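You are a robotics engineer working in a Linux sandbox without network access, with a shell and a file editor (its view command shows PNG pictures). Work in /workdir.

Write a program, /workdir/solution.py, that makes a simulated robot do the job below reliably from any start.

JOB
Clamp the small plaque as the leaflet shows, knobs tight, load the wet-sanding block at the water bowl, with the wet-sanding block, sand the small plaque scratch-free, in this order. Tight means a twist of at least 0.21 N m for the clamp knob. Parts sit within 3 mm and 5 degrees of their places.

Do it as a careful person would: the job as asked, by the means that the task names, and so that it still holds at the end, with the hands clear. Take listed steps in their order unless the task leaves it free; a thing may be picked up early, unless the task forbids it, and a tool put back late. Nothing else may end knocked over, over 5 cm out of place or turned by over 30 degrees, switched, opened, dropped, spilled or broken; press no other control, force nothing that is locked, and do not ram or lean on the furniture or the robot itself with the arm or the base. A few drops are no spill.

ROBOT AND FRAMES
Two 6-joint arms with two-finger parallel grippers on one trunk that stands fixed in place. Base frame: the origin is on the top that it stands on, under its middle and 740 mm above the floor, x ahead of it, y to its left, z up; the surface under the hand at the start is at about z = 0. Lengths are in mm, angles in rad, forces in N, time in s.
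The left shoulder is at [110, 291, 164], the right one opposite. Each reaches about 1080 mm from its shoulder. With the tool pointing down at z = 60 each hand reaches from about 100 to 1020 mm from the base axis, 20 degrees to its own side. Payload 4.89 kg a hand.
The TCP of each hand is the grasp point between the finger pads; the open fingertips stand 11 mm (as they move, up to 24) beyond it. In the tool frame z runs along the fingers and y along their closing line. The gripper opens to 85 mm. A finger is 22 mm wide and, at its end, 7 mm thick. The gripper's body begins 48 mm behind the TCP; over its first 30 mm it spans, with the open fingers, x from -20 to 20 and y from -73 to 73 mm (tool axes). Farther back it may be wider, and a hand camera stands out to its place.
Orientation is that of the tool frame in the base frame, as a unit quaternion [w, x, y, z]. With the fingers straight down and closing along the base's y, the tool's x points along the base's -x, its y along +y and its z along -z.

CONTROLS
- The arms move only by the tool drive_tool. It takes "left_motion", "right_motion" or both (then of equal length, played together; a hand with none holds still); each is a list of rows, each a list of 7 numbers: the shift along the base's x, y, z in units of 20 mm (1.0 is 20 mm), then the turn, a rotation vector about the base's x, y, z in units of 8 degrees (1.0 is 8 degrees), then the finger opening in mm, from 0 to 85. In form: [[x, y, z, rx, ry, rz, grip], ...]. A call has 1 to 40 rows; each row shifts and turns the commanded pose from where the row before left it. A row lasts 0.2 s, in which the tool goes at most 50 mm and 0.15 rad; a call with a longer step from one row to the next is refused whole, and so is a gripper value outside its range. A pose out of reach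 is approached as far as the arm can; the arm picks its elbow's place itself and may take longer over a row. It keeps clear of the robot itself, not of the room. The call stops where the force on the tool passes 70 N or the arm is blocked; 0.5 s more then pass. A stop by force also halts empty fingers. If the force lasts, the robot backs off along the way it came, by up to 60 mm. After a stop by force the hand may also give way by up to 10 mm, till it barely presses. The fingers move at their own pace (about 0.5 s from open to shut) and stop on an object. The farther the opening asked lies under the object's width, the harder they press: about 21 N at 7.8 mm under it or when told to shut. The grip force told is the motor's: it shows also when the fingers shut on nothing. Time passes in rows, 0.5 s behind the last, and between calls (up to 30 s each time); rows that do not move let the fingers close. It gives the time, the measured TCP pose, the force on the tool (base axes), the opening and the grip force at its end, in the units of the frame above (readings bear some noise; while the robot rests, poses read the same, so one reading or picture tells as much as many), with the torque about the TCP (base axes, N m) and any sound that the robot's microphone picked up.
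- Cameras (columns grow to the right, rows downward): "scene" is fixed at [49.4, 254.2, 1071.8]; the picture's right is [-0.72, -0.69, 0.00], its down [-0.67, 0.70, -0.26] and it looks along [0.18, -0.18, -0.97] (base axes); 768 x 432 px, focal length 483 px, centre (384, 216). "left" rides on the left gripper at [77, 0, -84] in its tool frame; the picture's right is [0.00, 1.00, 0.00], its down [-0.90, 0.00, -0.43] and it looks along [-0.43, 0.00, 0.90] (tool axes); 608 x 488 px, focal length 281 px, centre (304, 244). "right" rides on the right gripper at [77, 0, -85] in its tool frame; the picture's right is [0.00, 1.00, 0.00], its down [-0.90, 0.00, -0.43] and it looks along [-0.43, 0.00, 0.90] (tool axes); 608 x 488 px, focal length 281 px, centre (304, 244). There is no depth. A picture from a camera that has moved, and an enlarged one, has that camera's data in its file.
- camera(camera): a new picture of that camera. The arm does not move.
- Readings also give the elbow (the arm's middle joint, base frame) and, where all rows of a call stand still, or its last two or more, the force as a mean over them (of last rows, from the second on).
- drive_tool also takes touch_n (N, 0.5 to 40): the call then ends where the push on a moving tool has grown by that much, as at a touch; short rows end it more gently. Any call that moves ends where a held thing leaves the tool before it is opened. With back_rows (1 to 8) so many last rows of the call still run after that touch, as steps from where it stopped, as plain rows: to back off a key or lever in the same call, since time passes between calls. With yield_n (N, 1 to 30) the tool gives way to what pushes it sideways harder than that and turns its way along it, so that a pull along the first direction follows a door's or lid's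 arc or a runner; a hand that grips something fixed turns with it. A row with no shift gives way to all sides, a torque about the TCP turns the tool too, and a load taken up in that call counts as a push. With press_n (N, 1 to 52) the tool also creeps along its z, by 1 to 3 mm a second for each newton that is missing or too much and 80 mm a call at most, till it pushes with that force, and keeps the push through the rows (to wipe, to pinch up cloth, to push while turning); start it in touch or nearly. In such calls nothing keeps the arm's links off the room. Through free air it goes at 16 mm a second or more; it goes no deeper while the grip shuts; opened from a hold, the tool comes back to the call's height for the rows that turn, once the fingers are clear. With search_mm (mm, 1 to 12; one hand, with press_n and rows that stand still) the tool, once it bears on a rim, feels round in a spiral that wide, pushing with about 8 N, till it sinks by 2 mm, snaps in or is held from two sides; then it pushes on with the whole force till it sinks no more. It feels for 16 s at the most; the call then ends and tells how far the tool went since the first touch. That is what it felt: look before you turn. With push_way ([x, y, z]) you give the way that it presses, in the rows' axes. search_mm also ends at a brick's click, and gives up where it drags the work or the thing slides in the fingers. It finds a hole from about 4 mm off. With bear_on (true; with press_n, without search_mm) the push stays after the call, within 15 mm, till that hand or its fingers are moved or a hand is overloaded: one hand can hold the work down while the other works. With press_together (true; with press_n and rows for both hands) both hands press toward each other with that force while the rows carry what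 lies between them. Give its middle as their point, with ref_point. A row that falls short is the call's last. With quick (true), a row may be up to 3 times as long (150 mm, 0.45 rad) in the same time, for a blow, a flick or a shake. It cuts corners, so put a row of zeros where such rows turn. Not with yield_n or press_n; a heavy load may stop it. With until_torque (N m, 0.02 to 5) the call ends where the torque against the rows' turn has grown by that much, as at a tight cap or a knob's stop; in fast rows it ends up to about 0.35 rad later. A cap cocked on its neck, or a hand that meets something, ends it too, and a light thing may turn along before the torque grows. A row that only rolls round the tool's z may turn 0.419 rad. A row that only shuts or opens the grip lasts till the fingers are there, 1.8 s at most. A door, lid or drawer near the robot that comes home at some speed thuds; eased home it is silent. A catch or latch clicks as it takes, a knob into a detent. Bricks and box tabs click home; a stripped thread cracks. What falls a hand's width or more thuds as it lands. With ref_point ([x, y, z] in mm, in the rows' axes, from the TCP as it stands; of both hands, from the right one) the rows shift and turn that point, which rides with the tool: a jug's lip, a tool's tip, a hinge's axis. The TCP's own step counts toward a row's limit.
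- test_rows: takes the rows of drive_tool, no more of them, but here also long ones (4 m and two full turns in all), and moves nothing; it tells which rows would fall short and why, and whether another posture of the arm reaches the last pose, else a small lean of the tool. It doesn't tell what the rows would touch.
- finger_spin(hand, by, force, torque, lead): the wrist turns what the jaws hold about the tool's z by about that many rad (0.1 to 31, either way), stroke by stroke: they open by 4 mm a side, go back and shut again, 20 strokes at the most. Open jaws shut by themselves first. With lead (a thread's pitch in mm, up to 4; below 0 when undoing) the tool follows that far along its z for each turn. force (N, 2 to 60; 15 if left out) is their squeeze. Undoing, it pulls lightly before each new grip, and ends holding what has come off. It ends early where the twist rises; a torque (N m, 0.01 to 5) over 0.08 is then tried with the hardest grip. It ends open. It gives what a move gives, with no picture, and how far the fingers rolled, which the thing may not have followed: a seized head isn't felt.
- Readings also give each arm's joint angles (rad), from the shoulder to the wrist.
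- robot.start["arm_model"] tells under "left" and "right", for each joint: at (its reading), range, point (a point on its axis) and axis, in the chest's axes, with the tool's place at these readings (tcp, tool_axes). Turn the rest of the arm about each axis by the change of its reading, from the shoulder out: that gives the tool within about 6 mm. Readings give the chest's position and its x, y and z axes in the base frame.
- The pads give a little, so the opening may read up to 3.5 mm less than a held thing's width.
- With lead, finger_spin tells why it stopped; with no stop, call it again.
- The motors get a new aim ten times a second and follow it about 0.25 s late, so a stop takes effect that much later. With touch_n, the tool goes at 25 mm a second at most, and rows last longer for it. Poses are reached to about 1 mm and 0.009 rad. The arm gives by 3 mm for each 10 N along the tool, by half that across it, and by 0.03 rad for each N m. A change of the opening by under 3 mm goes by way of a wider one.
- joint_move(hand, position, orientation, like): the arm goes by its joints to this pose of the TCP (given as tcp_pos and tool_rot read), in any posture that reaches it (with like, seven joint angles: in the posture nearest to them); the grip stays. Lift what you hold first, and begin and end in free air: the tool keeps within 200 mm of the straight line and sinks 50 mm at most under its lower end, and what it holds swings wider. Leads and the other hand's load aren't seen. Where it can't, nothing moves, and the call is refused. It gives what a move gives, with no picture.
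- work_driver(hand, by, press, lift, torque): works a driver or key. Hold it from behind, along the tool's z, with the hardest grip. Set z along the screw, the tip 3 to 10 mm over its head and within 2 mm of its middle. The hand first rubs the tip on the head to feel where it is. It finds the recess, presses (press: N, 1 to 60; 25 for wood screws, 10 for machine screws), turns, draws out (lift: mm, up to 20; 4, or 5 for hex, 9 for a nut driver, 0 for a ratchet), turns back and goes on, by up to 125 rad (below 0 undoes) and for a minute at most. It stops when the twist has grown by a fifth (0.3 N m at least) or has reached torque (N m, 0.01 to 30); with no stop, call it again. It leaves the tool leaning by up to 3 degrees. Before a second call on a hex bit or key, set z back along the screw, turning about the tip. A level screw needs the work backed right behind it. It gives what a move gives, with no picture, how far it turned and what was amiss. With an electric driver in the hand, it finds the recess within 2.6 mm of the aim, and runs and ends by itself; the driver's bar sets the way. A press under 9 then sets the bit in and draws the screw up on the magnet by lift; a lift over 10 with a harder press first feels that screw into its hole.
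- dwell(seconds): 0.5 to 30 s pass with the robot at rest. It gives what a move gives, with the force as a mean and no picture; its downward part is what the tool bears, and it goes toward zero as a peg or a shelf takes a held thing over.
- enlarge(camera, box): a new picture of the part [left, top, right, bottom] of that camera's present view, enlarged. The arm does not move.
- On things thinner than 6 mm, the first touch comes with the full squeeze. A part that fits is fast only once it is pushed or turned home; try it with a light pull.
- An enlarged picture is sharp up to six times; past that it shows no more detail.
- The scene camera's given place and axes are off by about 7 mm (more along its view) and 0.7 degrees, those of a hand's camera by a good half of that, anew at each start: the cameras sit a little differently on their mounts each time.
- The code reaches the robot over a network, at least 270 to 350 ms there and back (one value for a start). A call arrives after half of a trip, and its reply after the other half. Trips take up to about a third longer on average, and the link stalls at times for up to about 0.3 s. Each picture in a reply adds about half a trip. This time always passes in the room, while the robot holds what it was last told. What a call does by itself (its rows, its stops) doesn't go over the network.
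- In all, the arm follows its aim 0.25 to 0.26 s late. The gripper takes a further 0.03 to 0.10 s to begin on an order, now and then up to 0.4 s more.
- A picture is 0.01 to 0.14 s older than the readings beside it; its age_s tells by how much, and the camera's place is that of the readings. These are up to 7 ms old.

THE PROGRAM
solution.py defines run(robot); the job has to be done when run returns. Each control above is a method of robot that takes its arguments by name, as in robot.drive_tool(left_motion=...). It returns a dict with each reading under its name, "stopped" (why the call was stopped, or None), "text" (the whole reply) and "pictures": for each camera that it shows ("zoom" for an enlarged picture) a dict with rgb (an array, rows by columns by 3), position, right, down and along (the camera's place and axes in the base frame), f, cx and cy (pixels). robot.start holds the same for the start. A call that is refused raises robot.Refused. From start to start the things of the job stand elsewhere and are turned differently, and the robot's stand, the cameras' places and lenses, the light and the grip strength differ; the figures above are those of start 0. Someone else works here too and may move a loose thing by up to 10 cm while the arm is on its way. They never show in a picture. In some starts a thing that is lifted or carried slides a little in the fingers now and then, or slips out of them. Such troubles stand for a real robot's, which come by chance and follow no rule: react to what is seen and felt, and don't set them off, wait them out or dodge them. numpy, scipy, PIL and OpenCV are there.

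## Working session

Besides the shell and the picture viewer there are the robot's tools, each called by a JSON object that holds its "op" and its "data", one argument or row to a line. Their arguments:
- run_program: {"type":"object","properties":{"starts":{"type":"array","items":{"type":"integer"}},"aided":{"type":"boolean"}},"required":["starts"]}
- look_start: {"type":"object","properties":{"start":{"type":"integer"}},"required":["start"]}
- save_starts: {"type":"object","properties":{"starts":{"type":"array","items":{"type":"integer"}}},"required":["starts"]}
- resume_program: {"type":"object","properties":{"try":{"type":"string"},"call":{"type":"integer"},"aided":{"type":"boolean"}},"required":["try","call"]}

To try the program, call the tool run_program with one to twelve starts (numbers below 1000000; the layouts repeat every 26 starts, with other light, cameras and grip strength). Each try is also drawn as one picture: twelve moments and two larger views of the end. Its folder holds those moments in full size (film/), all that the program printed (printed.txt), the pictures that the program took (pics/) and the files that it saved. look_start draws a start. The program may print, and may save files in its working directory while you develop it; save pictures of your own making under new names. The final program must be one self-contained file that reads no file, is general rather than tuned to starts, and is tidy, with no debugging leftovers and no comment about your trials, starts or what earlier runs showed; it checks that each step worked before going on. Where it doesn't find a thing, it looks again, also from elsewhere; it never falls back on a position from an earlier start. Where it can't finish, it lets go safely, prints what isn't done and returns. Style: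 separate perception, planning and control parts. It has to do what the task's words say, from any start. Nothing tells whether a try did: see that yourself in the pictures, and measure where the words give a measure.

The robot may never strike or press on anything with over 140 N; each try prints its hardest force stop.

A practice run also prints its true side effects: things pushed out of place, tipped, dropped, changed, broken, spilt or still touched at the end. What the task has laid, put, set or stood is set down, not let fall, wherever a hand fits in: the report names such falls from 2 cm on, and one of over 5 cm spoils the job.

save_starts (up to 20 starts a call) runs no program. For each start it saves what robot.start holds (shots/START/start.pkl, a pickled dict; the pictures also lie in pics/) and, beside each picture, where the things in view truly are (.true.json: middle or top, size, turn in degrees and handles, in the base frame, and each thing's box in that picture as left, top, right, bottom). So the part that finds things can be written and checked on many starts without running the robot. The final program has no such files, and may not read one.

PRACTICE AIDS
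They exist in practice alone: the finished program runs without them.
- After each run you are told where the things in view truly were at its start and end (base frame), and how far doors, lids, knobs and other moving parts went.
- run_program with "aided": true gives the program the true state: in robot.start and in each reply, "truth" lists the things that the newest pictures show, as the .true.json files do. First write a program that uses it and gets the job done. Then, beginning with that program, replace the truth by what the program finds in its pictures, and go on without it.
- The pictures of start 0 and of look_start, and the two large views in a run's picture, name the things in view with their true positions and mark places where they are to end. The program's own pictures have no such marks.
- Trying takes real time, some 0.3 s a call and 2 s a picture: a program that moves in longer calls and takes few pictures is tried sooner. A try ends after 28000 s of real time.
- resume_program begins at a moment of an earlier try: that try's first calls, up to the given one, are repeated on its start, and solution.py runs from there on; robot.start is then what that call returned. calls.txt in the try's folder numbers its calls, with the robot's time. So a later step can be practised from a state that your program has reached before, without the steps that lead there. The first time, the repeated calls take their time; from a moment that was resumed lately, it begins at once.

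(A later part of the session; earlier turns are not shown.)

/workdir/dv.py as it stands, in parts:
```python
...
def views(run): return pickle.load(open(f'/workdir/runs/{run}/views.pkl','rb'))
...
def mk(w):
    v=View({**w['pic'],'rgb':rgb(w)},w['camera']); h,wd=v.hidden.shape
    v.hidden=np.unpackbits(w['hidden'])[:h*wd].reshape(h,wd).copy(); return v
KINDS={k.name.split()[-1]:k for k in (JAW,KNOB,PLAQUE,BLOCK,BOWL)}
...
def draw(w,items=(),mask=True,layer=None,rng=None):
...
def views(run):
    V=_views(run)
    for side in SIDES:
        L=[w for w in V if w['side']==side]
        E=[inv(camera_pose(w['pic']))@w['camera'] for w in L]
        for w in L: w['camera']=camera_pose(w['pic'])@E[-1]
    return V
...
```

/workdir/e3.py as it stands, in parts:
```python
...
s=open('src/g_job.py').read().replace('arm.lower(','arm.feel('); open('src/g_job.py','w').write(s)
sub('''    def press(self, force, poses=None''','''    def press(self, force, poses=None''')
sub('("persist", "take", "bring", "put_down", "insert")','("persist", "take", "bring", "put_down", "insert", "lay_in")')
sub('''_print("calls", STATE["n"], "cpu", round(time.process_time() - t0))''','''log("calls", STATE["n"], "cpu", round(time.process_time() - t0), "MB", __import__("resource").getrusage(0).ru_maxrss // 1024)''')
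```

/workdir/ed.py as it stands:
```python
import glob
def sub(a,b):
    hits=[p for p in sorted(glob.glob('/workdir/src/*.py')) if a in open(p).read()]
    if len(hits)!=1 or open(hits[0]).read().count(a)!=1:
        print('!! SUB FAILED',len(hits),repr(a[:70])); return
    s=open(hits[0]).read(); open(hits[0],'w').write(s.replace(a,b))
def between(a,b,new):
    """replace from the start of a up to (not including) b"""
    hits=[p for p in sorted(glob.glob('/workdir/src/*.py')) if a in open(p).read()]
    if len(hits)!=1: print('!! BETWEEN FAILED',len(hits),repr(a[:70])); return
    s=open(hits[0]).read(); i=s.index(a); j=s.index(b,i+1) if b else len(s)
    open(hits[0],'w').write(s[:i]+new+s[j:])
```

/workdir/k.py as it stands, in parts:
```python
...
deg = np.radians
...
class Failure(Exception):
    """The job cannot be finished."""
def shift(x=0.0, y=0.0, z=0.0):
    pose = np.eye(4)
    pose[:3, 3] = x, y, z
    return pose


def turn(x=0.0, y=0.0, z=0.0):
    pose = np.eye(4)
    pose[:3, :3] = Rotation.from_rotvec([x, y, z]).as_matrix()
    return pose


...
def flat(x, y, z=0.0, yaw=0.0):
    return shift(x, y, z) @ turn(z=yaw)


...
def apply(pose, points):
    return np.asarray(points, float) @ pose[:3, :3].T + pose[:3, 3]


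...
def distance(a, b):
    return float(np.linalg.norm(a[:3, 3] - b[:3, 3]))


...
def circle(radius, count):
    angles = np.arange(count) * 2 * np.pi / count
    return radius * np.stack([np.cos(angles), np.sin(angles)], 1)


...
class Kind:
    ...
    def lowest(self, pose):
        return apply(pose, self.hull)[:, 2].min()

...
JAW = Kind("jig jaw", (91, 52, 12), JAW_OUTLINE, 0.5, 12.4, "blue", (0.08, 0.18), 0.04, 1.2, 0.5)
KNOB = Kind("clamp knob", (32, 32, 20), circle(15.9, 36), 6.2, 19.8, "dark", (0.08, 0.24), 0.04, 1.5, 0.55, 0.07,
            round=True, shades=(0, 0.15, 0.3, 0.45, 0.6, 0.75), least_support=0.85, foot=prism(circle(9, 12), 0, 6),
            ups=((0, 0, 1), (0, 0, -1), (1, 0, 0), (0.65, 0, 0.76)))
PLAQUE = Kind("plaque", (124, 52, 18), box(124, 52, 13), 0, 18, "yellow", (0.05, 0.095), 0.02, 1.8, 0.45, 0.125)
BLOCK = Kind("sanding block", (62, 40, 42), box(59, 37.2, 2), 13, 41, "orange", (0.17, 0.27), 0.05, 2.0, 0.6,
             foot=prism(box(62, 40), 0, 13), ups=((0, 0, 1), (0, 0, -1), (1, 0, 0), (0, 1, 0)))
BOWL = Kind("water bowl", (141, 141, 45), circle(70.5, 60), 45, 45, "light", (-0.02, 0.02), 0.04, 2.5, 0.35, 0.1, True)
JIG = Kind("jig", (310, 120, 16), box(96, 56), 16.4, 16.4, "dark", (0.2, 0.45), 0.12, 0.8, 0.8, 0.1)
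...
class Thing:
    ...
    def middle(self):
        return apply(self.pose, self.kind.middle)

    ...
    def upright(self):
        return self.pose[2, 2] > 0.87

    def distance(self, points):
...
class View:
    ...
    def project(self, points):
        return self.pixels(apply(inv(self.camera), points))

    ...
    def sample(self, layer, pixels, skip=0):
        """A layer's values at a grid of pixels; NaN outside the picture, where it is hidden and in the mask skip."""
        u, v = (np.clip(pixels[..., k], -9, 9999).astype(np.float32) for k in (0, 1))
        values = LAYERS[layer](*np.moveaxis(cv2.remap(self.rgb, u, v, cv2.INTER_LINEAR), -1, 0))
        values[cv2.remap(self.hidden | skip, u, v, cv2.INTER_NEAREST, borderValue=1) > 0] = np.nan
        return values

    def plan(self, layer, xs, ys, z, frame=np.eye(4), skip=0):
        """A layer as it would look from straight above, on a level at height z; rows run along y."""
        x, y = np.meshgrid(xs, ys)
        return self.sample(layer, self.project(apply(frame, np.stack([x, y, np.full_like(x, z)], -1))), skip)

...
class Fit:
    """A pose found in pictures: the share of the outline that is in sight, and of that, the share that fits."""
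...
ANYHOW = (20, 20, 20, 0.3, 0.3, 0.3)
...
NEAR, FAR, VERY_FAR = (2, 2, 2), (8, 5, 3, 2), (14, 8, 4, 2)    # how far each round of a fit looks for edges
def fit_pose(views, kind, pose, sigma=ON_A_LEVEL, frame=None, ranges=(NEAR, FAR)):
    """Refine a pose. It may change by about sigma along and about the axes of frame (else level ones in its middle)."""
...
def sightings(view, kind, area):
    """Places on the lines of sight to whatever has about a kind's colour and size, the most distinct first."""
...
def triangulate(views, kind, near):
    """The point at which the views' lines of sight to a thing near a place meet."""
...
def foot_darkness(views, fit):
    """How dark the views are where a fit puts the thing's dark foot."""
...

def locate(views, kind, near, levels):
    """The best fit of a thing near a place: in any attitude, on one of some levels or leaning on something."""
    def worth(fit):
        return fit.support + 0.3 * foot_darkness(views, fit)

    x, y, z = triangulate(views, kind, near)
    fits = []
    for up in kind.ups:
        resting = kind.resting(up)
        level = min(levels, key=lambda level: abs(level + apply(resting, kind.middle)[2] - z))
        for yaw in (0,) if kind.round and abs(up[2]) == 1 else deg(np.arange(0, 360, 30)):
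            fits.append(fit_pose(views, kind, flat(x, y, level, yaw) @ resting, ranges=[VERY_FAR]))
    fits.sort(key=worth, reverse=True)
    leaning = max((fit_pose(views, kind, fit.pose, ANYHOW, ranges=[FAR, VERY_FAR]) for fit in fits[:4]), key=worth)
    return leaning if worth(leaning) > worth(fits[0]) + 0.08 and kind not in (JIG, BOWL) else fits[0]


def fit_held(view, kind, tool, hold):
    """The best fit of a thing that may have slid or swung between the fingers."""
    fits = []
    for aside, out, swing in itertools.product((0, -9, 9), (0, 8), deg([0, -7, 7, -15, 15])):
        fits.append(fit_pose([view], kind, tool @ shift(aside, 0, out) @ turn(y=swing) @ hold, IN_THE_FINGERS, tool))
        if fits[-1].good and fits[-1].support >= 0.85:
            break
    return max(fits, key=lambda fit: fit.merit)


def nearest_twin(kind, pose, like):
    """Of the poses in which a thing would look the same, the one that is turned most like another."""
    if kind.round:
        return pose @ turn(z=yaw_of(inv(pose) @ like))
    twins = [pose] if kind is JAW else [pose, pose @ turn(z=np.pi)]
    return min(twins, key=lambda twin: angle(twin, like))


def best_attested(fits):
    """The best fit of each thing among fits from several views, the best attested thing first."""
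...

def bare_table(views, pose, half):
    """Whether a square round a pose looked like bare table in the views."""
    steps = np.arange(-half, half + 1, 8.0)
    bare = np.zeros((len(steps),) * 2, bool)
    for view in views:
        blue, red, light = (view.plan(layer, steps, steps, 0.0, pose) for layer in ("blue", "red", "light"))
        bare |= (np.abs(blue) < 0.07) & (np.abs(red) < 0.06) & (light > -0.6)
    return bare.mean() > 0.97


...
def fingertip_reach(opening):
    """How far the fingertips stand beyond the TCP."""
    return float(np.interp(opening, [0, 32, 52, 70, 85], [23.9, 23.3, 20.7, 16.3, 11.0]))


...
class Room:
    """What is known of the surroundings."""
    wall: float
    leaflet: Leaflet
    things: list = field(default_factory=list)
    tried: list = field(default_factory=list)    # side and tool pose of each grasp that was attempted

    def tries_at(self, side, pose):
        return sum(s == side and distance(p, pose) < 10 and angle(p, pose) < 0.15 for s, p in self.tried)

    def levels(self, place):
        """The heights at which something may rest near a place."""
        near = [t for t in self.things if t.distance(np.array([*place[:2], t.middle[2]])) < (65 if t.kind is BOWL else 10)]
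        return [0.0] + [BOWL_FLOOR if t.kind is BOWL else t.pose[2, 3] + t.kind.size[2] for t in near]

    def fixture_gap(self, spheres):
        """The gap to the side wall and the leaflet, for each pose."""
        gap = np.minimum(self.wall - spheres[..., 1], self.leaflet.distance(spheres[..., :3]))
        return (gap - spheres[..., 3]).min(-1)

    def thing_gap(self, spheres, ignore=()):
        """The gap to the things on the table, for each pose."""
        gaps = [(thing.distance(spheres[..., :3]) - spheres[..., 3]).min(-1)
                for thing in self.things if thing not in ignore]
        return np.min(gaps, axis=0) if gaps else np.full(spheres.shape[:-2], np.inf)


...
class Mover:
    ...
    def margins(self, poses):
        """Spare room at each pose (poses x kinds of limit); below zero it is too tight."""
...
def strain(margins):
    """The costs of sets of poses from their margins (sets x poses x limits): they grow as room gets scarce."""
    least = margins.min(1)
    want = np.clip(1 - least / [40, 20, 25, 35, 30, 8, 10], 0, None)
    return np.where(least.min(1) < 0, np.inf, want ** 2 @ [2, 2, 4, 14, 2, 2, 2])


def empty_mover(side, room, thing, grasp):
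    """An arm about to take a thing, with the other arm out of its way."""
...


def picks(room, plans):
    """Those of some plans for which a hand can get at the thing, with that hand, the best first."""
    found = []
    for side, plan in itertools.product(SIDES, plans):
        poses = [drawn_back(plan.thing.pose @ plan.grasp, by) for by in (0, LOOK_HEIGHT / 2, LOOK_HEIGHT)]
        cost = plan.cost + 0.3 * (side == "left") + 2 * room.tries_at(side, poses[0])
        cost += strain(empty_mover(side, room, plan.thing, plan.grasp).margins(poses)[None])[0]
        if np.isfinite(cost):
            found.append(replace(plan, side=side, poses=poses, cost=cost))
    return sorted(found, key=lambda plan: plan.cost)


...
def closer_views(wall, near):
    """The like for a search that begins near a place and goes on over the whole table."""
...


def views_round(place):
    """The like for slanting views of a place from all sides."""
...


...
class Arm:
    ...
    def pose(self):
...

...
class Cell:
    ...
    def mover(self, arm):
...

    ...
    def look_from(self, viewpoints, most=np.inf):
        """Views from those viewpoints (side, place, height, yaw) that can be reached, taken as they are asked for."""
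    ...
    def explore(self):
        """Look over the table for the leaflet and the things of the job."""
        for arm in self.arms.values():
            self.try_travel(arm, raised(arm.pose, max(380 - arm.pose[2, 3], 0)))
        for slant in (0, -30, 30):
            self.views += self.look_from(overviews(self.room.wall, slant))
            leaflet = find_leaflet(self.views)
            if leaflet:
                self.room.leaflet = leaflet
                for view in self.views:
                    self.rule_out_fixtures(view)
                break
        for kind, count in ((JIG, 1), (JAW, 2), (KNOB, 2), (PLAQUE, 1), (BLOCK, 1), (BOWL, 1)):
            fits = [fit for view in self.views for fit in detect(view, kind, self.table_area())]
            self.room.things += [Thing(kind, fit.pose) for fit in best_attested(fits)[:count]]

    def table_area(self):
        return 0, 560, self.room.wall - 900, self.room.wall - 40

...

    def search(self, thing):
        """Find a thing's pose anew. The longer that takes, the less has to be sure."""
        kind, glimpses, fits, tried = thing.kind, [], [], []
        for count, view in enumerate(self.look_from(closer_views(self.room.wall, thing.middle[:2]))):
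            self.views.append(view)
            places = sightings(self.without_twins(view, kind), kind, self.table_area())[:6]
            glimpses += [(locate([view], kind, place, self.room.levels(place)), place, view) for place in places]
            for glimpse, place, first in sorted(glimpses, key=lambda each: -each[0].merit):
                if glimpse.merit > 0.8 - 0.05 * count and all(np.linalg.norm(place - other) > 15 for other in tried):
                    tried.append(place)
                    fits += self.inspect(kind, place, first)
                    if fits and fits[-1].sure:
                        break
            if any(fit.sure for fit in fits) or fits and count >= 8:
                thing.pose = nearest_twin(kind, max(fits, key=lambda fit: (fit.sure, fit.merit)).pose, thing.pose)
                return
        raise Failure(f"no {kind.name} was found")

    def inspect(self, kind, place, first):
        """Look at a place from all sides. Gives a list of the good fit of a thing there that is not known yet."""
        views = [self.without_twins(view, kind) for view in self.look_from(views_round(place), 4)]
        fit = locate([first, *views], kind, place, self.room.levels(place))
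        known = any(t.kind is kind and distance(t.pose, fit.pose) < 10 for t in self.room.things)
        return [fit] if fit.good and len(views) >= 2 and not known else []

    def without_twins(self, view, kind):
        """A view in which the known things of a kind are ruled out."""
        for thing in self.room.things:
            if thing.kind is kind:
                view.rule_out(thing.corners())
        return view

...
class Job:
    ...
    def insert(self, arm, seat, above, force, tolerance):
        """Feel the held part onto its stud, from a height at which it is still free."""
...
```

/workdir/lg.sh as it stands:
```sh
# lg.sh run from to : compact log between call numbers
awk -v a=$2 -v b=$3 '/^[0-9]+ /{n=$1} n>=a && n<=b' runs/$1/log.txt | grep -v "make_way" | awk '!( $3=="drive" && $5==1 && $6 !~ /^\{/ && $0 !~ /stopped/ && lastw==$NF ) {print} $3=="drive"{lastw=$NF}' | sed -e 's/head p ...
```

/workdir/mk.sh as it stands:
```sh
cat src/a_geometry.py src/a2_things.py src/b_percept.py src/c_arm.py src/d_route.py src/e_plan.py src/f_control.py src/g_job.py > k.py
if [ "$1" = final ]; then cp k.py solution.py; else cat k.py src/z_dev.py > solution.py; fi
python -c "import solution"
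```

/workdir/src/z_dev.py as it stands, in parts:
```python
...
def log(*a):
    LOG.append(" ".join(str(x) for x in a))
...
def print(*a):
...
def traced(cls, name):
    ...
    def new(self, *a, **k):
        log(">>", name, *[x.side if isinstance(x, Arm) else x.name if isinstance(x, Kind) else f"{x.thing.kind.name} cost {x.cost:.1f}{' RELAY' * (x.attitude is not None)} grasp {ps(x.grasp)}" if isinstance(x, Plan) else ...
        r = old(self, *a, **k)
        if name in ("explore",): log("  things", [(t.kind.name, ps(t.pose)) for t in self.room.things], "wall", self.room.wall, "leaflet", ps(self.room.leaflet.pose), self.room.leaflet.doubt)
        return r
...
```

```bash
cd /workdir && cat > kl.sh <<'EOF'
# knob story of a run: only close inspections
awk '/^[0-9]+ /{n=$1} /fit locate/{last=$0; ln=n; next} /^[0-9]+ |>>|PRINT|DROP/{ if(last!="" && (close_)) print ln, last; last=""} /^[0-9]+ t.* drive/{split($0,a,"|"); m=split(a[1],b,","); close_=(b[m]<135)} /DROP|PRINT|>> take|>> drag/{print n,$0}' runs/$1/log.txt | sed 's/np.float64//g; s/ mid .*//; s/  fit locate//; s/clamp //; s/ grasp.*//; s/ \[0.0[^]]*\]//' | awk -v a=$2 -v b=$3 '$1>=a && $1<=b' | cut -c1-150
EOF
sh kl.sh 027_start500003 205 1760 | awk 'NR<=45 || NR%6==0' | head -75; sh lg.sh 027_start100015 455 475 200
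```

```text
210 DROP knob (334.1,-59.1,102.1|31.4|0.1,-16.9)
211 PRINT Setback (tighten the second knob): the knob slipped out of the fingers.
236  knob [ 354.7 -269.1   13. ] -> (352.1,-218.1,16.3|62.4|58.9,67.6) up [ 0.8  0.7 -0. ] seen 0.89 sup 0.60 true [337.0, -222.0, 15.0] -89.0 90
248  knob [358.9 422.   13. ] -> (366.0,413.6,17.2|-60.9|30.0,-65.4) up [0.9 0.2 0.3] seen 0.87 sup 0.35 true [295.0, 229.0, 38.0] -22.0 0
264  knob [ 347.2 -217.8   13. ] -> (352.7,-221.5,15.9|0.8|-0.0,-90.0) up [1. 0. 0.] seen 0.87 sup 0.81 true [337.0, -222.0, 15.0] -89.0 90
280  knob [291.   77.6  13. ] -> (290.8,72.7,12.2|-38.0|25.8,-38.8) up [0.6 0.3 0.7] seen 0.86 sup 0.46 true [295.0, 229.0, 38.0] -22.0 0
299  knob [414.1 176.1  13. ] -> (418.4,191.5,-4.5|-9.7|-0.9,-9.7) up [ 0.2 -0.   1. ] seen 1.00 sup 0.40 true [295.0, 229.0, 38.0] -22.0 0
311  knob [ 488.1 -108.7   13. ] -> (500.9,-79.3,15.9|75.3|-0.0,-90.0) up [1. 0. 0.] seen 0.90 sup 0.30 true [337.0, -222.0, 15.0] -89.0 90
327  knob [360.9  -0.3  13. ] -> (378.9,6.8,22.9|11.4|-9.2,-67.6) up [ 0.9 -0.1  0.4] seen 0.87 sup 0.42 true [337.0, -222.0, 15.0] -89.0 90
341  knob [216.9 267.6  13. ] -> (230.7,265.6,15.9|169.1|-0.0,-90.0) up [1. 0. 0.] seen 0.91 sup 0.28 true [295.0, 229.0, 38.0] -22.0 0
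353  knob [244.2 278.2  13. ] -> (253.6,267.6,15.9|-138.8|-0.0,-90.0) up [1. 0. 0.] seen 0.84 sup 0.28 true [295.0, 229.0, 38.0] -22.0 0
368  knob [343.3 405.   13. ] -> (361.8,413.0,12.0|-1.6|-18.8,-27.6) up [ 0.5 -0.3  0.8] seen 0.90 sup 0.36 true [295.0, 229.0, 38.0] -22.0 0
383  knob [363.  172.7  13. ] -> (378.4,197.1,23.3|11.6|-8.9,-68.6) up [ 0.9 -0.1  0.4] seen 0.87 sup 0.48 true [295.0, 229.0, 38.0] -22.0 0
399  knob [ 435.5 -230.7   13. ] -> (422.4,-269.8,3.2|-136.2|1.2,71.8) up [ 1.   0.  -0.3] seen 0.84 sup 0.55 true [337.0, -222.0, 15.0] -89.0 90
411  knob [ 361.1 -291.4   13. ] -> (333.3,-250.1,5.8|-42.4|-36.9,33.0) up [-0.6 -0.5  0.7] seen 0.93 sup 0.34 true [337.0, -222.0, 15.0] -89.0 90
429  knob [180.1 262.   13. ] -> (158.6,244.9,5.8|141.1|-0.0,-40.5) up [0.6 0.  0.8] seen 0.97 sup 0.23 true [295.0, 229.0, 38.0] -22.0 0
429 >> take left knob cost 1.5 RELAY
445 >> take left knob cost 1.5 RELAY
486  knob [479.8  46.5  13. ] -> (474.4,40.5,12.1|164.4|-18.5,78.2) up [ 1.  -0.2 -0.2] seen 0.88 sup 0.43 true [295.0, 229.0, 38.0] -22.0 0
502  knob [ 299.2 -190.    13. ] -> (300.6,-188.8,5.8|86.8|0.0,-40.5) up [0.6 0.  0.8] seen 0.97 sup 0.69 true [300.0, -197.0, 19.0] -21.0 164
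517  knob [396.6 173.7  13. ] -> (419.4,197.3,11.1|-1.1|81.4,-26.2) up [0.5 0.8 0.1] seen 0.93 sup 0.38 true [295.0, 229.0, 38.0] -22.0 0
533  knob [ 401.9 -256.3   13. ] -> (431.0,-282.1,10.4|-61.6|66.0,-69.8) up [1.  0.1 0. ] seen 0.83 sup 0.47 true [300.0, -197.0, 19.0] -21.0 164
548  knob [ 422.3 -263.2   13. ] -> (390.7,-271.3,15.0|-141.1|-28.6,68.7) up [ 0.9 -0.4 -0.3] seen 0.90 sup 0.39 true [300.0, -197.0, 19.0] -21.0 164
563  knob [360.9 174.9  13. ] -> (377.5,178.4,22.7|1.1|-1.7,-73.1) up [ 1.  -0.   0.3] seen 0.91 sup 0.40 true [295.0, 229.0, 38.0] -22.0 0
576  knob [293.8 -30.4  13. ] -> (304.7,-10.9,20.9|34.3|47.5,-73.4) up [1.  0.1 0.1] seen 0.90 sup 0.39 true [300.0, -197.0, 19.0] -21.0 164
590  knob [290.7 174.3  13. ] -> (295.7,179.0,5.8|-33.6|0.0,-40.5) up [0.6 0.  0.8] seen 0.83 sup 0.27 true [295.0, 229.0, 38.0] -22.0 0
606  knob [ 325.6 -240.3   13. ] -> (360.6,-210.9,15.9|-64.7|-0.0,-90.0) up [1. 0. 0.] seen 0.86 sup 0.36 true [300.0, -197.0, 19.0] -21.0 164
619  knob [290.1  76.6  13. ] -> (295.6,73.2,15.9|-2.8|-0.0,-90.0) up [1. 0. 0.] seen 0.87 sup 0.40 true [295.0, 229.0, 38.0] -22.0 0
633  knob [357.1 253.6  13. ] -> (371.8,223.5,31.9|0.1|-0.0,-90.0) up [1. 0. 0.] seen 0.88 sup 0.24 true [295.0, 229.0, 38.0] -22.0 0
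646  knob [296.8 -53.5  13. ] -> (274.5,-32.1,13.4|-122.4|-3.8,-44.2) up [ 0.7 -0.1  0.7] seen 0.90 sup 0.46 true [300.0, -197.0, 19.0] -21.0 164
662  knob [412.  173.9  13. ] -> (411.6,197.7,15.9|165.1|-0.0,-90.0) up [1. 0. 0.] seen 0.88 sup 0.41 true [295.0, 229.0, 38.0] -22.0 0
674  knob [225.1 112.8  13. ] -> (211.9,89.3,15.0|-177.1|-9.0,-54.7) up [ 0.8 -0.1  0.6] seen 0.91 sup 0.27 true [295.0, 229.0, 38.0] -22.0 0
690  knob [357.5  33.4  13. ] -> (378.0,21.6,20.9|10.8|-9.2,-66.8) up [ 0.9 -0.1  0.4] seen 0.88 sup 0.47 true [295.0, 229.0, 38.0] -22.0 0
710  knob [229.4 207.6  13. ] -> (210.6,167.6,15.5|146.3|19.1,-49.5) up [0.8 0.2 0.6] seen 0.90 sup 0.32 true [295.0, 229.0, 38.0] -22.0 0
722  knob [310.5 172.6  13. ] -> (299.4,146.0,15.9|-96.9|-0.0,-90.0) up [1. 0. 0.] seen 0.85 sup 0.25 true [295.0, 229.0, 38.0] -22.0 0
734  knob [60.6 -6.  13. ] -> (49.5,10.0,22.4|2.7|2.1,82.3) up [ 1.   0.  -0.1] seen 0.04 sup 1.00 true [300.0, -197.0, 19.0] -21.0 164
747  knob [388.4 190.6  13. ] -> (365.4,218.1,5.8|139.7|-0.0,-40.5) up [0.6 0.  0.8] seen 0.91 sup 0.26 true [295.0, 229.0, 38.0] -22.0 0
762  knob [227.4 271.3  13. ] -> (240.9,257.3,11.4|-61.7|-10.2,-41.9) up [ 0.7 -0.1  0.7] seen 0.90 sup 0.42 true [295.0, 229.0, 38.0] -22.0 0
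774  knob [291.1 136.5  13. ] -> (278.9,130.0,5.8|-134.3|0.0,-40.5) up [0.6 0.  0.8] seen 0.90 sup 0.30 true [295.0, 229.0, 38.0] -22.0 0
787  knob [363.8 133.4  13. ] -> (378.6,143.7,23.1|-10.0|10.9,-68.1) up [0.9 0.1 0.4] seen 0.77 sup 0.42 true [295.0, 229.0, 38.0] -22.0 0
803  knob [229.1  17.6  13. ] -> (226.1,33.1,5.8|36.0|-0.0,-40.5) up [0.6 0.  0.8] seen 0.89 sup 0.14 true [295.0, 229.0, 38.0] -22.0 0
816  knob [ 171.9 -116.    13. ] -> (184.6,-108.1,15.9|-8.6|0.0,-90.0) up [1. 0. 0.] seen 0.87 sup 0.13 true [300.0, -197.0, 19.0] -21.0 164
832  knob [317.9 -58.7  13. ] -> (305.4,-14.9,20.4|125.7|-34.8,-70.0) up [ 1.  -0.2  0.2] seen 0.90 sup 0.45 true [300.0, -197.0, 19.0] -21.0 164
844  knob [228.7  71.6  13. ] -> (211.2,48.9,16.0|175.6|4.3,-58.7) up [0.9 0.  0.5] seen 0.91 sup 0.42 true [295.0, 229.0, 38.0] -22.0 0
866  knob [358.4  13.2  13. ] -> (377.2,34.0,22.0|38.1|-30.0,-64.0) up [ 0.9 -0.2  0.3] seen 0.90 sup 0.39 true [295.0, 229.0, 38.0] -22.0 0
907  knob [354.4 414.8  13. ] -> (367.7,423.3,10.0|26.7|-5.1,-42.3) up [ 0.7 -0.1  0.7] seen 0.99 sup 0.34 true [295.0, 229.0, 38.0] -22.0 0
1001  knob [ 64.2 -24.   13. ] -> (39.1,-49.2,15.9|-56.6|-0.0,-90.0) up [1. 0. 0.] seen 0.17 sup 0.64 true [300.0, -197.0, 19.0] -21.0 164
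1098  knob [426.1 257.8  13. ] -> (412.1,226.5,15.9|-77.4|-0.0,-90.0) up [1. 0. 0.] seen 0.84 sup 0.34 true [295.0, 229.0, 38.0] -22.0 0
1180  knob [252.2 312.9  13. ] -> (270.4,317.4,31.9|64.6|45.1,70.7) up [ 0.8  0.5 -0.1] seen 0.90 sup 0.26 true [295.0, 229.0, 38.0] -22.0 0
1282  knob [230.   95.9  13. ] -> (217.6,66.7,31.9|-178.7|-0.0,-90.0) up [1. 0. 0.] seen 0.88 sup 0.23 true [295.0, 229.0, 38.0] -22.0 0
1368  knob [329.4 -56.9  13. ] -> (304.8,-15.9,25.9|81.5|-7.7,70.9) up [ 0.9 -0.1 -0.3] seen 0.85 sup 0.51 true [303.0, -198.0, 20.0] -19.0 168
1471  knob [290.3 177.9  13. ] -> (302.3,217.3,12.9|-111.5|-5.2,-48.7) up [ 0.8 -0.1  0.7] seen 0.87 sup 0.38 true [295.0, 229.0, 38.0] -22.0 0
1557  knob [360.   47.1  13. ] -> (321.1,38.7,2.8|4.6|2.2,-37.9) up [0.6 0.  0.8] seen 0.87 sup 0.37 true [295.0, 229.0, 38.0] -22.0 0
1644  knob [295.  -53.6  13. ] -> (287.3,-29.4,14.3|-65.2|18.0,-42.8) up [0.7 0.2 0.7] seen 0.90 sup 0.47 true [296.0, -198.0, 20.0] -40.0 161
1740 >> take right knob cost 9.2 RELAY
455 camera right
  fit check_hold sanding block (369.2,448.0,71.9|59.7|-0.2,-0.2) -> (369.7,448.4,71.6|59.4|-0.2,-0.3) seen 0.51 sup 1.00 true [370.0, 448.0, 93.0] 60.0 0
456 camera right
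  fit confirm water bowl (368.9,447.0,0.0|7.0|0.0,0.0) -> (363.3,447.7,0.0|8.8|0.0,0.0) seen 0.88 sup 0.92 true [364.0, 448.0, 22.0] -108.0 0
457 t1128 r 1  (365.4,442.6,102.7|60.3|-0.2,-11.7) f [0.3, 0.6, -0.2] w 37.5 
460 t1136 r 26 {'touch_n': 3} (366.4,442.5,46.4|60.3|-0.2,-11.7) f [0.9, -0.2, 0.2] w 37.5 STOP25 touch
461 t1138 dwell r 0 {'seconds': 2} (366.3,442.5,46.4|60.3|-0.1,-11.8) f [-0.2, 0.2, 0.9] w 37.5 
462 t1140 r 6  (366.4,442.4,113.5|60.3|-0.1,-11.6) f [1.1, 0.6, -1.1] w 37.5 
>> bring right 
464 t1144 r 11  (295.0,100.1,114.5|90.1|-0.3,-11.3) f [0.4, -0.8, -0.6] w 37.5 
465 camera right
  fit check_hold sanding block (295.4,105.1,72.8|89.8|-0.2,0.2) -> (295.5,104.8,69.9|89.7|-0.2,0.7) seen 0.53 sup 1.00 true [295.0, 106.0, 91.0] 90.0 1
466 t1146 r 2  (295.1,99.8,95.0|90.3|0.0,-12.1) f [-0.3, 0.2, 0.0] w 37.5 
470 t1150 r 10 {'touch_n': 3} (294.6,100.1,93.5|90.3|0.1,-12.0) f [0.3, 0.8, 1.2] w 37.5 STOP2 touch
PRINT Setback (wet the block and sand the plaque): the block does not meet the plaque's top.
471 t1152 r 2  (294.1,99.9,117.2|90.4|-0.3,-11.8) f [0.4, 0.1, -0.6] w 37.5 
>> put_down right 
>> bring right 
473 t1155 r 9  (411.5,114.5,115.7|25.4|0.0,-12.4) f [0.8, 1.3, -0.7] w 37.5 
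474 camera right
  fit check_hold sanding block (416.6,116.6,71.2|25.1|0.1,-0.4) -> (417.3,117.1,55.7|25.4|0.0,0.1) seen 0.66 sup 1.00 true [417.0, 117.0, 77.0] 25.0 0
```

```bash
cd /workdir && cat > t29.py <<'EOF'
# locate on the inspections of a run, against truth
from dv import *
import re
for run in sys.argv[1:]:
  V=views(run); byn={w['n']:w for w in V}; n=0; cams=[]
  for l in open(f'runs/{run}/log.txt'):
    m=re.match(r'(\d+) camera',l)
    if m: cams.append(int(m[1]))
    m=re.match(r'  fit locate (.*?) \[ *(\S+) +(\S+) +(\S+) *\] (\[.*?\]) .*sup (\S+) true \[(.*?)\] (\S+) (\S+)',l)
    if not m: continue
    kind=KINDS[m[1].split()[-1]]; near=np.array([float(m[i]) for i in (2,3,4)]); T=np.array(eval(m[7]))
    W=[byn[c] for c in cams[-4:]]; W=[w for w in W if w['tool'][2,3]<140 and w['by']=='look_from']
    if len(W)<2 or W[-1]['n']!=cams[-1] or np.hypot(*(near-T)[:2])>30: continue
    f=locate([mk(w) for w in W],kind,near,eval(m[5]))
    e=apply(f.pose,[0,0,kind.size[2]/2])-T; tilt=np.degrees(np.arccos(f.pose[2,2].clip(-1,1)))
    bad=np.abs(e).max()>3.5 or abs(tilt-float(m[9]))>8 or f.merit<.8
    if bad: print(run[4:],cams[-1],kind.name,e.round(1),'tilt',round(tilt),m[9],f'merit {f.merit:.2f} sup {f.support:.2f} was {m[6]}')
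    n+=1
  print(run,n,'inspections')
EOF
time python t29.py 027_start500003 027_start100009 027_start100015 027_start100020 027_start100037 2>&1 | tail -40
```

```text
start500003 264 clamp knob [6.  0.5 0.9] tilt 90 90 merit 0.74 sup 0.79 was 0.81
start500003 502 clamp knob [ 1.2  2.8 -3.1] tilt 90 164 merit 0.70 sup 0.76 was 0.69
start500003 1166 clamp knob [-0.7  1.7 -5.6] tilt 41 164 merit 0.71 sup 0.73 was 0.71
start500003 1226 clamp knob [ 0.8  1.6 -5.2] tilt 34 168 merit 0.73 sup 0.75 was 0.75
start500003 1438 clamp knob [-1.9 -0.1 -6.6] tilt 41 161 merit 0.74 sup 0.76 was 0.76
start500003 1685 clamp knob [-0.5 -2.  -5.2] tilt 22 158 merit 0.95 sup 0.95 was 0.91
027_start500003 12 inspections
027_start100009 8 inspections
027_start100015 8 inspections
start100020 182 clamp knob [-0.4 -0.2  0. ] tilt 0 0 merit 0.76 sup 0.76 was 0.79
027_start100020 7 inspections
start100037 167 clamp knob [-2.5 -0.3 -4.7] tilt 25 152 merit 0.92 sup 0.92 was 0.94
start100037 414 clamp knob [ 4.6 -3.2  0.9] tilt 90 90 merit 0.85 sup 0.90 was 0.89
027_start100037 8 inspections
real	0m57.262s
user	0m56.256s
sys	0m1.033s
```

```bash
cd /workdir && cat > /tmp/p4.py <<'EOF'
import sys; sys.path.insert(0,'/workdir')
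from ed import *
between('def locate(views, kind, near, levels):\n    """The best','def fit_held(view, kind, tool, hold):\n    """','''def locate(views, kind, near, levels):
    """The best fit of a thing near a place: in any attitude, on one of some levels or leaning on something."""
    def worth(fit):
        return fit.support + 0.3 * foot_darkness(views, fit) + 0.02 * min(kind.lowest(fit.pose) + 2, 0)

    def best_leaning(poses):
        return max((fit_pose(views, kind, pose, ANYHOW, ranges=[FAR, VERY_FAR]) for pose in poses), key=worth)

    x, y, z = triangulate(views, kind, near)
    fits = []
    for up in kind.ups:
        resting = kind.resting(up)
        level = min(levels, key=lambda level: abs(level + apply(resting, kind.middle)[2] - z))
        yaws = [0] if kind.round and abs(up[2]) == 1 else deg(np.arange(0, 360, 30))
        trials = [fit_pose(views, kind, flat(x, y, level, yaw) @ resting, ranges=[VERY_FAR]) for yaw in yaws]
        fits += sorted(trials, key=worth)[-4 // len(kind.ups):]
    lying = max(fits, key=worth)
    if kind in (JIG, BOWL):
        return lying
    leaning = best_leaning(fit.pose for fit in fits)
    if kind.foot is not None:
        leaning = best_leaning([leaning.pose, leaning.pose @ shift(*2 * kind.middle) @ turn(x=np.pi)])
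    return leaning if worth(leaning) > worth(lying) + 0.08 else lying


''')
between('    def search(self, thing):','    def without_twins(','''    def search(self, thing):
        """Find a thing's pose anew: spot it from above, then look at it from all sides.

        The longer that takes, the poorer a fit will do.
        """
        kind, glimpses, best = thing.kind, [], Fit(thing.kind, thing.pose, 0, 0)
        for count, view in enumerate(self.look_from(closer_views(self.room.wall, thing.middle[:2]))):
            bar = max(0.8 - 0.03 * count, 0.6)
            self.views.append(view)
            places = sightings(self.without_twins(view, kind), kind, self.table_area())[:6]
            glimpses += [(locate([view], kind, place, self.room.levels(place)).merit, place, view) for place in places]
            glimpses.sort(key=lambda glimpse: -glimpse[0])
            for merit, place, first in glimpses[:2]:
                if merit > bar > best.merit:
                    glimpses = [glimpse for glimpse in glimpses if np.linalg.norm(glimpse[1] - place) > 15]
                    best = max(best, self.inspect(kind, place, first), key=lambda fit: fit.merit)
            if best.merit >= bar:
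                thing.pose = nearest_twin(kind, best.pose, thing.pose)
                return
        raise Failure(f"no {kind.name} was found")

    def inspect(self, kind, place, first):
        """The fit of a thing near a place, seen from all sides. It has no merit if that thing is known already."""
        views = [self.without_twins(view, kind) for view in self.look_from(views_round(place), 4)]
        fit = locate([first, *views], kind, place, self.room.levels(place))
        known = any(t.kind is kind and distance(t.pose, fit.pose) < 10 for t in self.room.things)
        return fit if len(views) >= 2 and not known else replace(fit, seen=0)

''')
EOF
python /tmp/p4.py; sh mk.sh; (python t29.py 027_start500003 027_start100009 027_start100015 027_start100020 027_start100037 > v/a.txt 2>&1 &); python t29.py 026_start{100009,500003,500016,400001,300013,300022,200001,200020} 027_start{200010,400021} 024_start{100002,400006} 2>&1 | tail -40; cat v/a.txt
```

```text
start100009 324 clamp knob [5.1 0.5 0.9] tilt 90 90 merit 0.88 sup 0.94 was 0.91
026_start100009 7 inspections
026_start500003 5 inspections
026_start500016 5 inspections
026_start400001 4 inspections
026_start300013 2 inspections
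026_start300022 4 inspections
026_start200001 4 inspections
026_start200020 5 inspections
start200010 106 jig jaw [ 0.5 -0.3 -0.1] tilt 15 15 merit 0.78 sup 0.78 was 0.83
027_start200010 4 inspections
027_start400021 3 inspections
024_start100002 8 inspections
024_start400006 3 inspections
start500003 264 clamp knob [6.  0.5 0.9] tilt 90 90 merit 0.74 sup 0.79 was 0.81
start500003 502 clamp knob [ 1.2  2.8 -3.1] tilt 90 164 merit 0.70 sup 0.76 was 0.69
start500003 1166 clamp knob [-0.7  1.7 -5.6] tilt 41 164 merit 0.71 sup 0.73 was 0.71
start500003 1226 clamp knob [ 0.  -0.4 -4.9] tilt 2 168 merit 0.85 sup 0.85 was 0.75
start500003 1438 clamp knob [ 0.9 -1.2 -5.5] tilt 18 161 merit 0.92 sup 0.92 was 0.76
start500003 1685 clamp knob [-0.4 -2.  -5.2] tilt 22 158 merit 0.94 sup 0.94 was 0.91
027_start500003 12 inspections
027_start100009 8 inspections
027_start100015 8 inspections
start100020 182 clamp knob [-0.4 -0.2  0. ] tilt 0 0 merit 0.76 sup 0.76 was 0.79
027_start100020 7 inspections
start100037 167 clamp knob [-2.5 -0.3 -4.8] tilt 24 152 merit 0.91 sup 0.93 was 0.94
start100037 414 clamp knob [ 4.6 -3.2  0.9] tilt 90 90 merit 0.85 sup 0.90 was 0.89
027_start100037 8 inspections
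```

```bash
cd /workdir && cat > /tmp/p5.py <<'EOF'
import sys; sys.path.insert(0,'/workdir')
from ed import *
sub('''def bare_table(views, pose, half):''','''def find_cloth(views, area):
    """The places in an area that something strongly red covers in each view that shows them."""
    xs, ys = np.arange(*area[:2], 6.0), np.arange(*area[2:], 6.0)
    reds = np.array([view.plan("red", xs, ys, 4.0) for view in views])
    rows, columns = np.nonzero((reds > 0.25).any(0) & ~(reds < 0.15).any(0))
    return np.column_stack([xs[columns], ys[rows]])


def bare_table(views, pose, half):''')
sub('''    things: list = field(default_factory=list)
''','''    cloth: np.ndarray = field(default_factory=lambda: np.zeros((0, 2)))    # the places that it covers
    things: list = field(default_factory=list)
''')
sub('''    def levels(self, place):''','''    def pinches_cloth(self, tool, opening):
        tips = apply(tool, [(x, y * opening, fingertip_reach(opening)) for x in (-8, 8) for y in (-0.55, -0.4, 0.4, 0.55)])
        return (np.linalg.norm(tips[:, None, :2] - self.cloth, axis=-1) < 6).any()

    def levels(self, place):''')
sub('''        cost += strain(empty_mover(side, room, plan.thing, plan.grasp).margins(poses)[None])[0]
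        if np.isfinite(cost):
''','''        mover = empty_mover(side, room, plan.thing, plan.grasp)
        cost += strain(mover.margins(poses)[None])[0]
        if np.isfinite(cost) and not room.pinches_cloth(poses[0], mover.opening):
''')
sub('''            self.room.things += [Thing(kind, fit.pose) for fit in best_attested(fits)[:count]]
''','''            self.room.things += [Thing(kind, fit.pose) for fit in best_attested(fits)[:count]]
        cloth = find_cloth(self.views, self.table_area())
        self.room.cloth = cloth[self.room.thing_gap(np.pad(cloth, ((0, 0), (0, 2)))[:, None]) > 30]
''')
sub('''        return self.pose[2, 2] > 0.87''','''        return self.pose[2, 2] > (0.995 if self.kind.round else 0.87)''')
sub('''"wall", self.room.wall,''','''"cloth", len(self.room.cloth), self.room.cloth.min(0, initial=999), self.room.cloth.max(0, initial=-999), "wall", self.room.wall,''')
EOF
python /tmp/p5.py; sh mk.sh; cat > t30.py <<'EOF'
from dv import *
ims=[]
for run in sys.argv[1:]:
    V=views(run); W=[w for w in V if not w['things']]
    c=find_cloth([mk(w) for w in W],(0,560,-400,560))
    room=Room(0,None,things=[Thing({**{k.name:k for k in (JAW,KNOB,PLAQUE,BLOCK,BOWL,JIG)}}[n],p) for n,p,l in [w for w in V if w['things']][0]['things']])
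    g=room.thing_gap(np.pad(c,((0,0),(0,2)))[:,None]); print(run,len(c),(g>30).sum(),(g>12).sum())
    w=max(W,key=lambda w:np.isfinite(mk(w).sample('red',mk(w).project(np.pad(c,((0,0),(0,1))))[None])).sum())
    im=draw(w); v=mk(w)
    for p,gg in zip(v.project(np.pad(c,((0,0),(0,1)))),g): cv2.circle(im,tuple(p.astype(int)),1,(0,255,0) if gg>30 else (255,0,0),-1)
    ims.append(im)
cv2.imwrite('v/s.png',np.vstack([np.hstack(ims[:2]),np.hstack(ims[2:4])]))
EOF
python t30.py 027_start500003 027_start100037 027_start100020 026_start400013 027_start200010 027_start100009
```

```text
027_start500003 743 743 743
027_start100037 779 779 779
027_start100020 754 754 754
026_start400013 729 728 729
027_start200010 732 732 732
027_start100009 782 782 782
```

View /workdir/v/s.png

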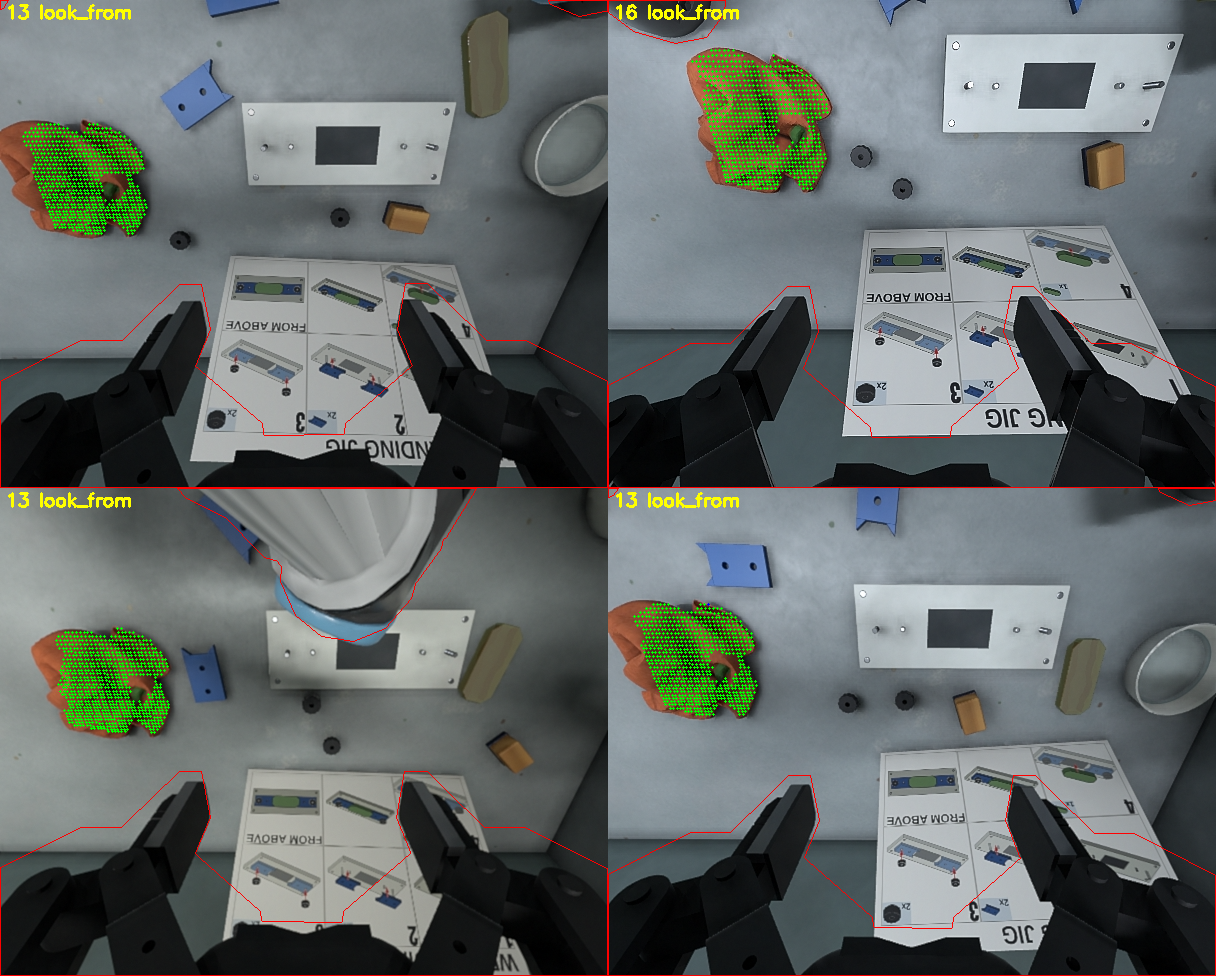

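```bash
cd /workdir && ls && wc -l src/*.py && grep -n "cloth" src/*.py && cat mk.sh
```

```text
cal0.npy
cal1.npy
dv.py
e1.py
e2.py
e3.py
e4.py
e5.py
e6.py
e7.py
e8.py
ed.py
exp_core.py
k.py
kl.sh
layouts.py
lg.sh
meas.py
meas2.py
meas3.py
mk.sh
pics
runs
shape.py
shots
solution.py
src
src_bak1
start0
t1.py
t10.py
t11.py
t12.py
t2.py
t21.py
t22.py
t23.py
t24.py
t25.py
t26.py
t27.py
t28.py
t29.py
t3.py
t30.py
t4.py
t5.py
t6.py
t7.py
t8.py
t9.py
t_surv.py
t_survey.py
util.py
v
  123 src/a2_things.py
  112 src/a_geometry.py
  461 src/b_percept.py
  101 src/c_arm.py
  123 src/d_route.py
  360 src/e_plan.py
  306 src/f_control.py
  283 src/g_job.py
  114 src/z_dev.py
 1983 total
src/b_percept.py:438:def find_cloth(views, area):
src/d_route.py:8:    cloth: np.ndarray = field(default_factory=lambda: np.zeros((0, 2)))    # the places that it covers
src/d_route.py:15:    def pinches_cloth(self, tool, opening):
src/d_route.py:17:        return (np.linalg.norm(tips[:, None, :2] - self.cloth, axis=-1) < 6).any()
src/e_plan.py:148:        if np.isfinite(cost) and not room.pinches_cloth(poses[0], mover.opening):
src/f_control.py:219:        cloth = find_cloth(self.views, self.table_area())
src/f_control.py:220:        self.room.cloth = cloth[self.room.thing_gap(np.pad(cloth, ((0, 0), (0, 2)))[:, None]) > 30]
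src/z_dev.py:80:        if name in ("explore",): log("  things", [(t.kind.name, ps(t.pose)) for t in self.room.things], "cloth", len(self.room.cloth), self.room.cloth.min(0, initial=999), self.room.cloth.max(0, initial=-999), "wall", self.room.wall, "leaflet", ps(self.room.leaflet.pose), self.room.leaflet.doubt)
cat src/a_geometry.py src/a2_things.py src/b_percept.py src/c_arm.py src/d_route.py src/e_plan.py src/f_control.py src/g_job.py > k.py
if [ "$1" = final ]; then cp k.py solution.py; else cat k.py src/z_dev.py > solution.py; fi
python -c "import solution"
```

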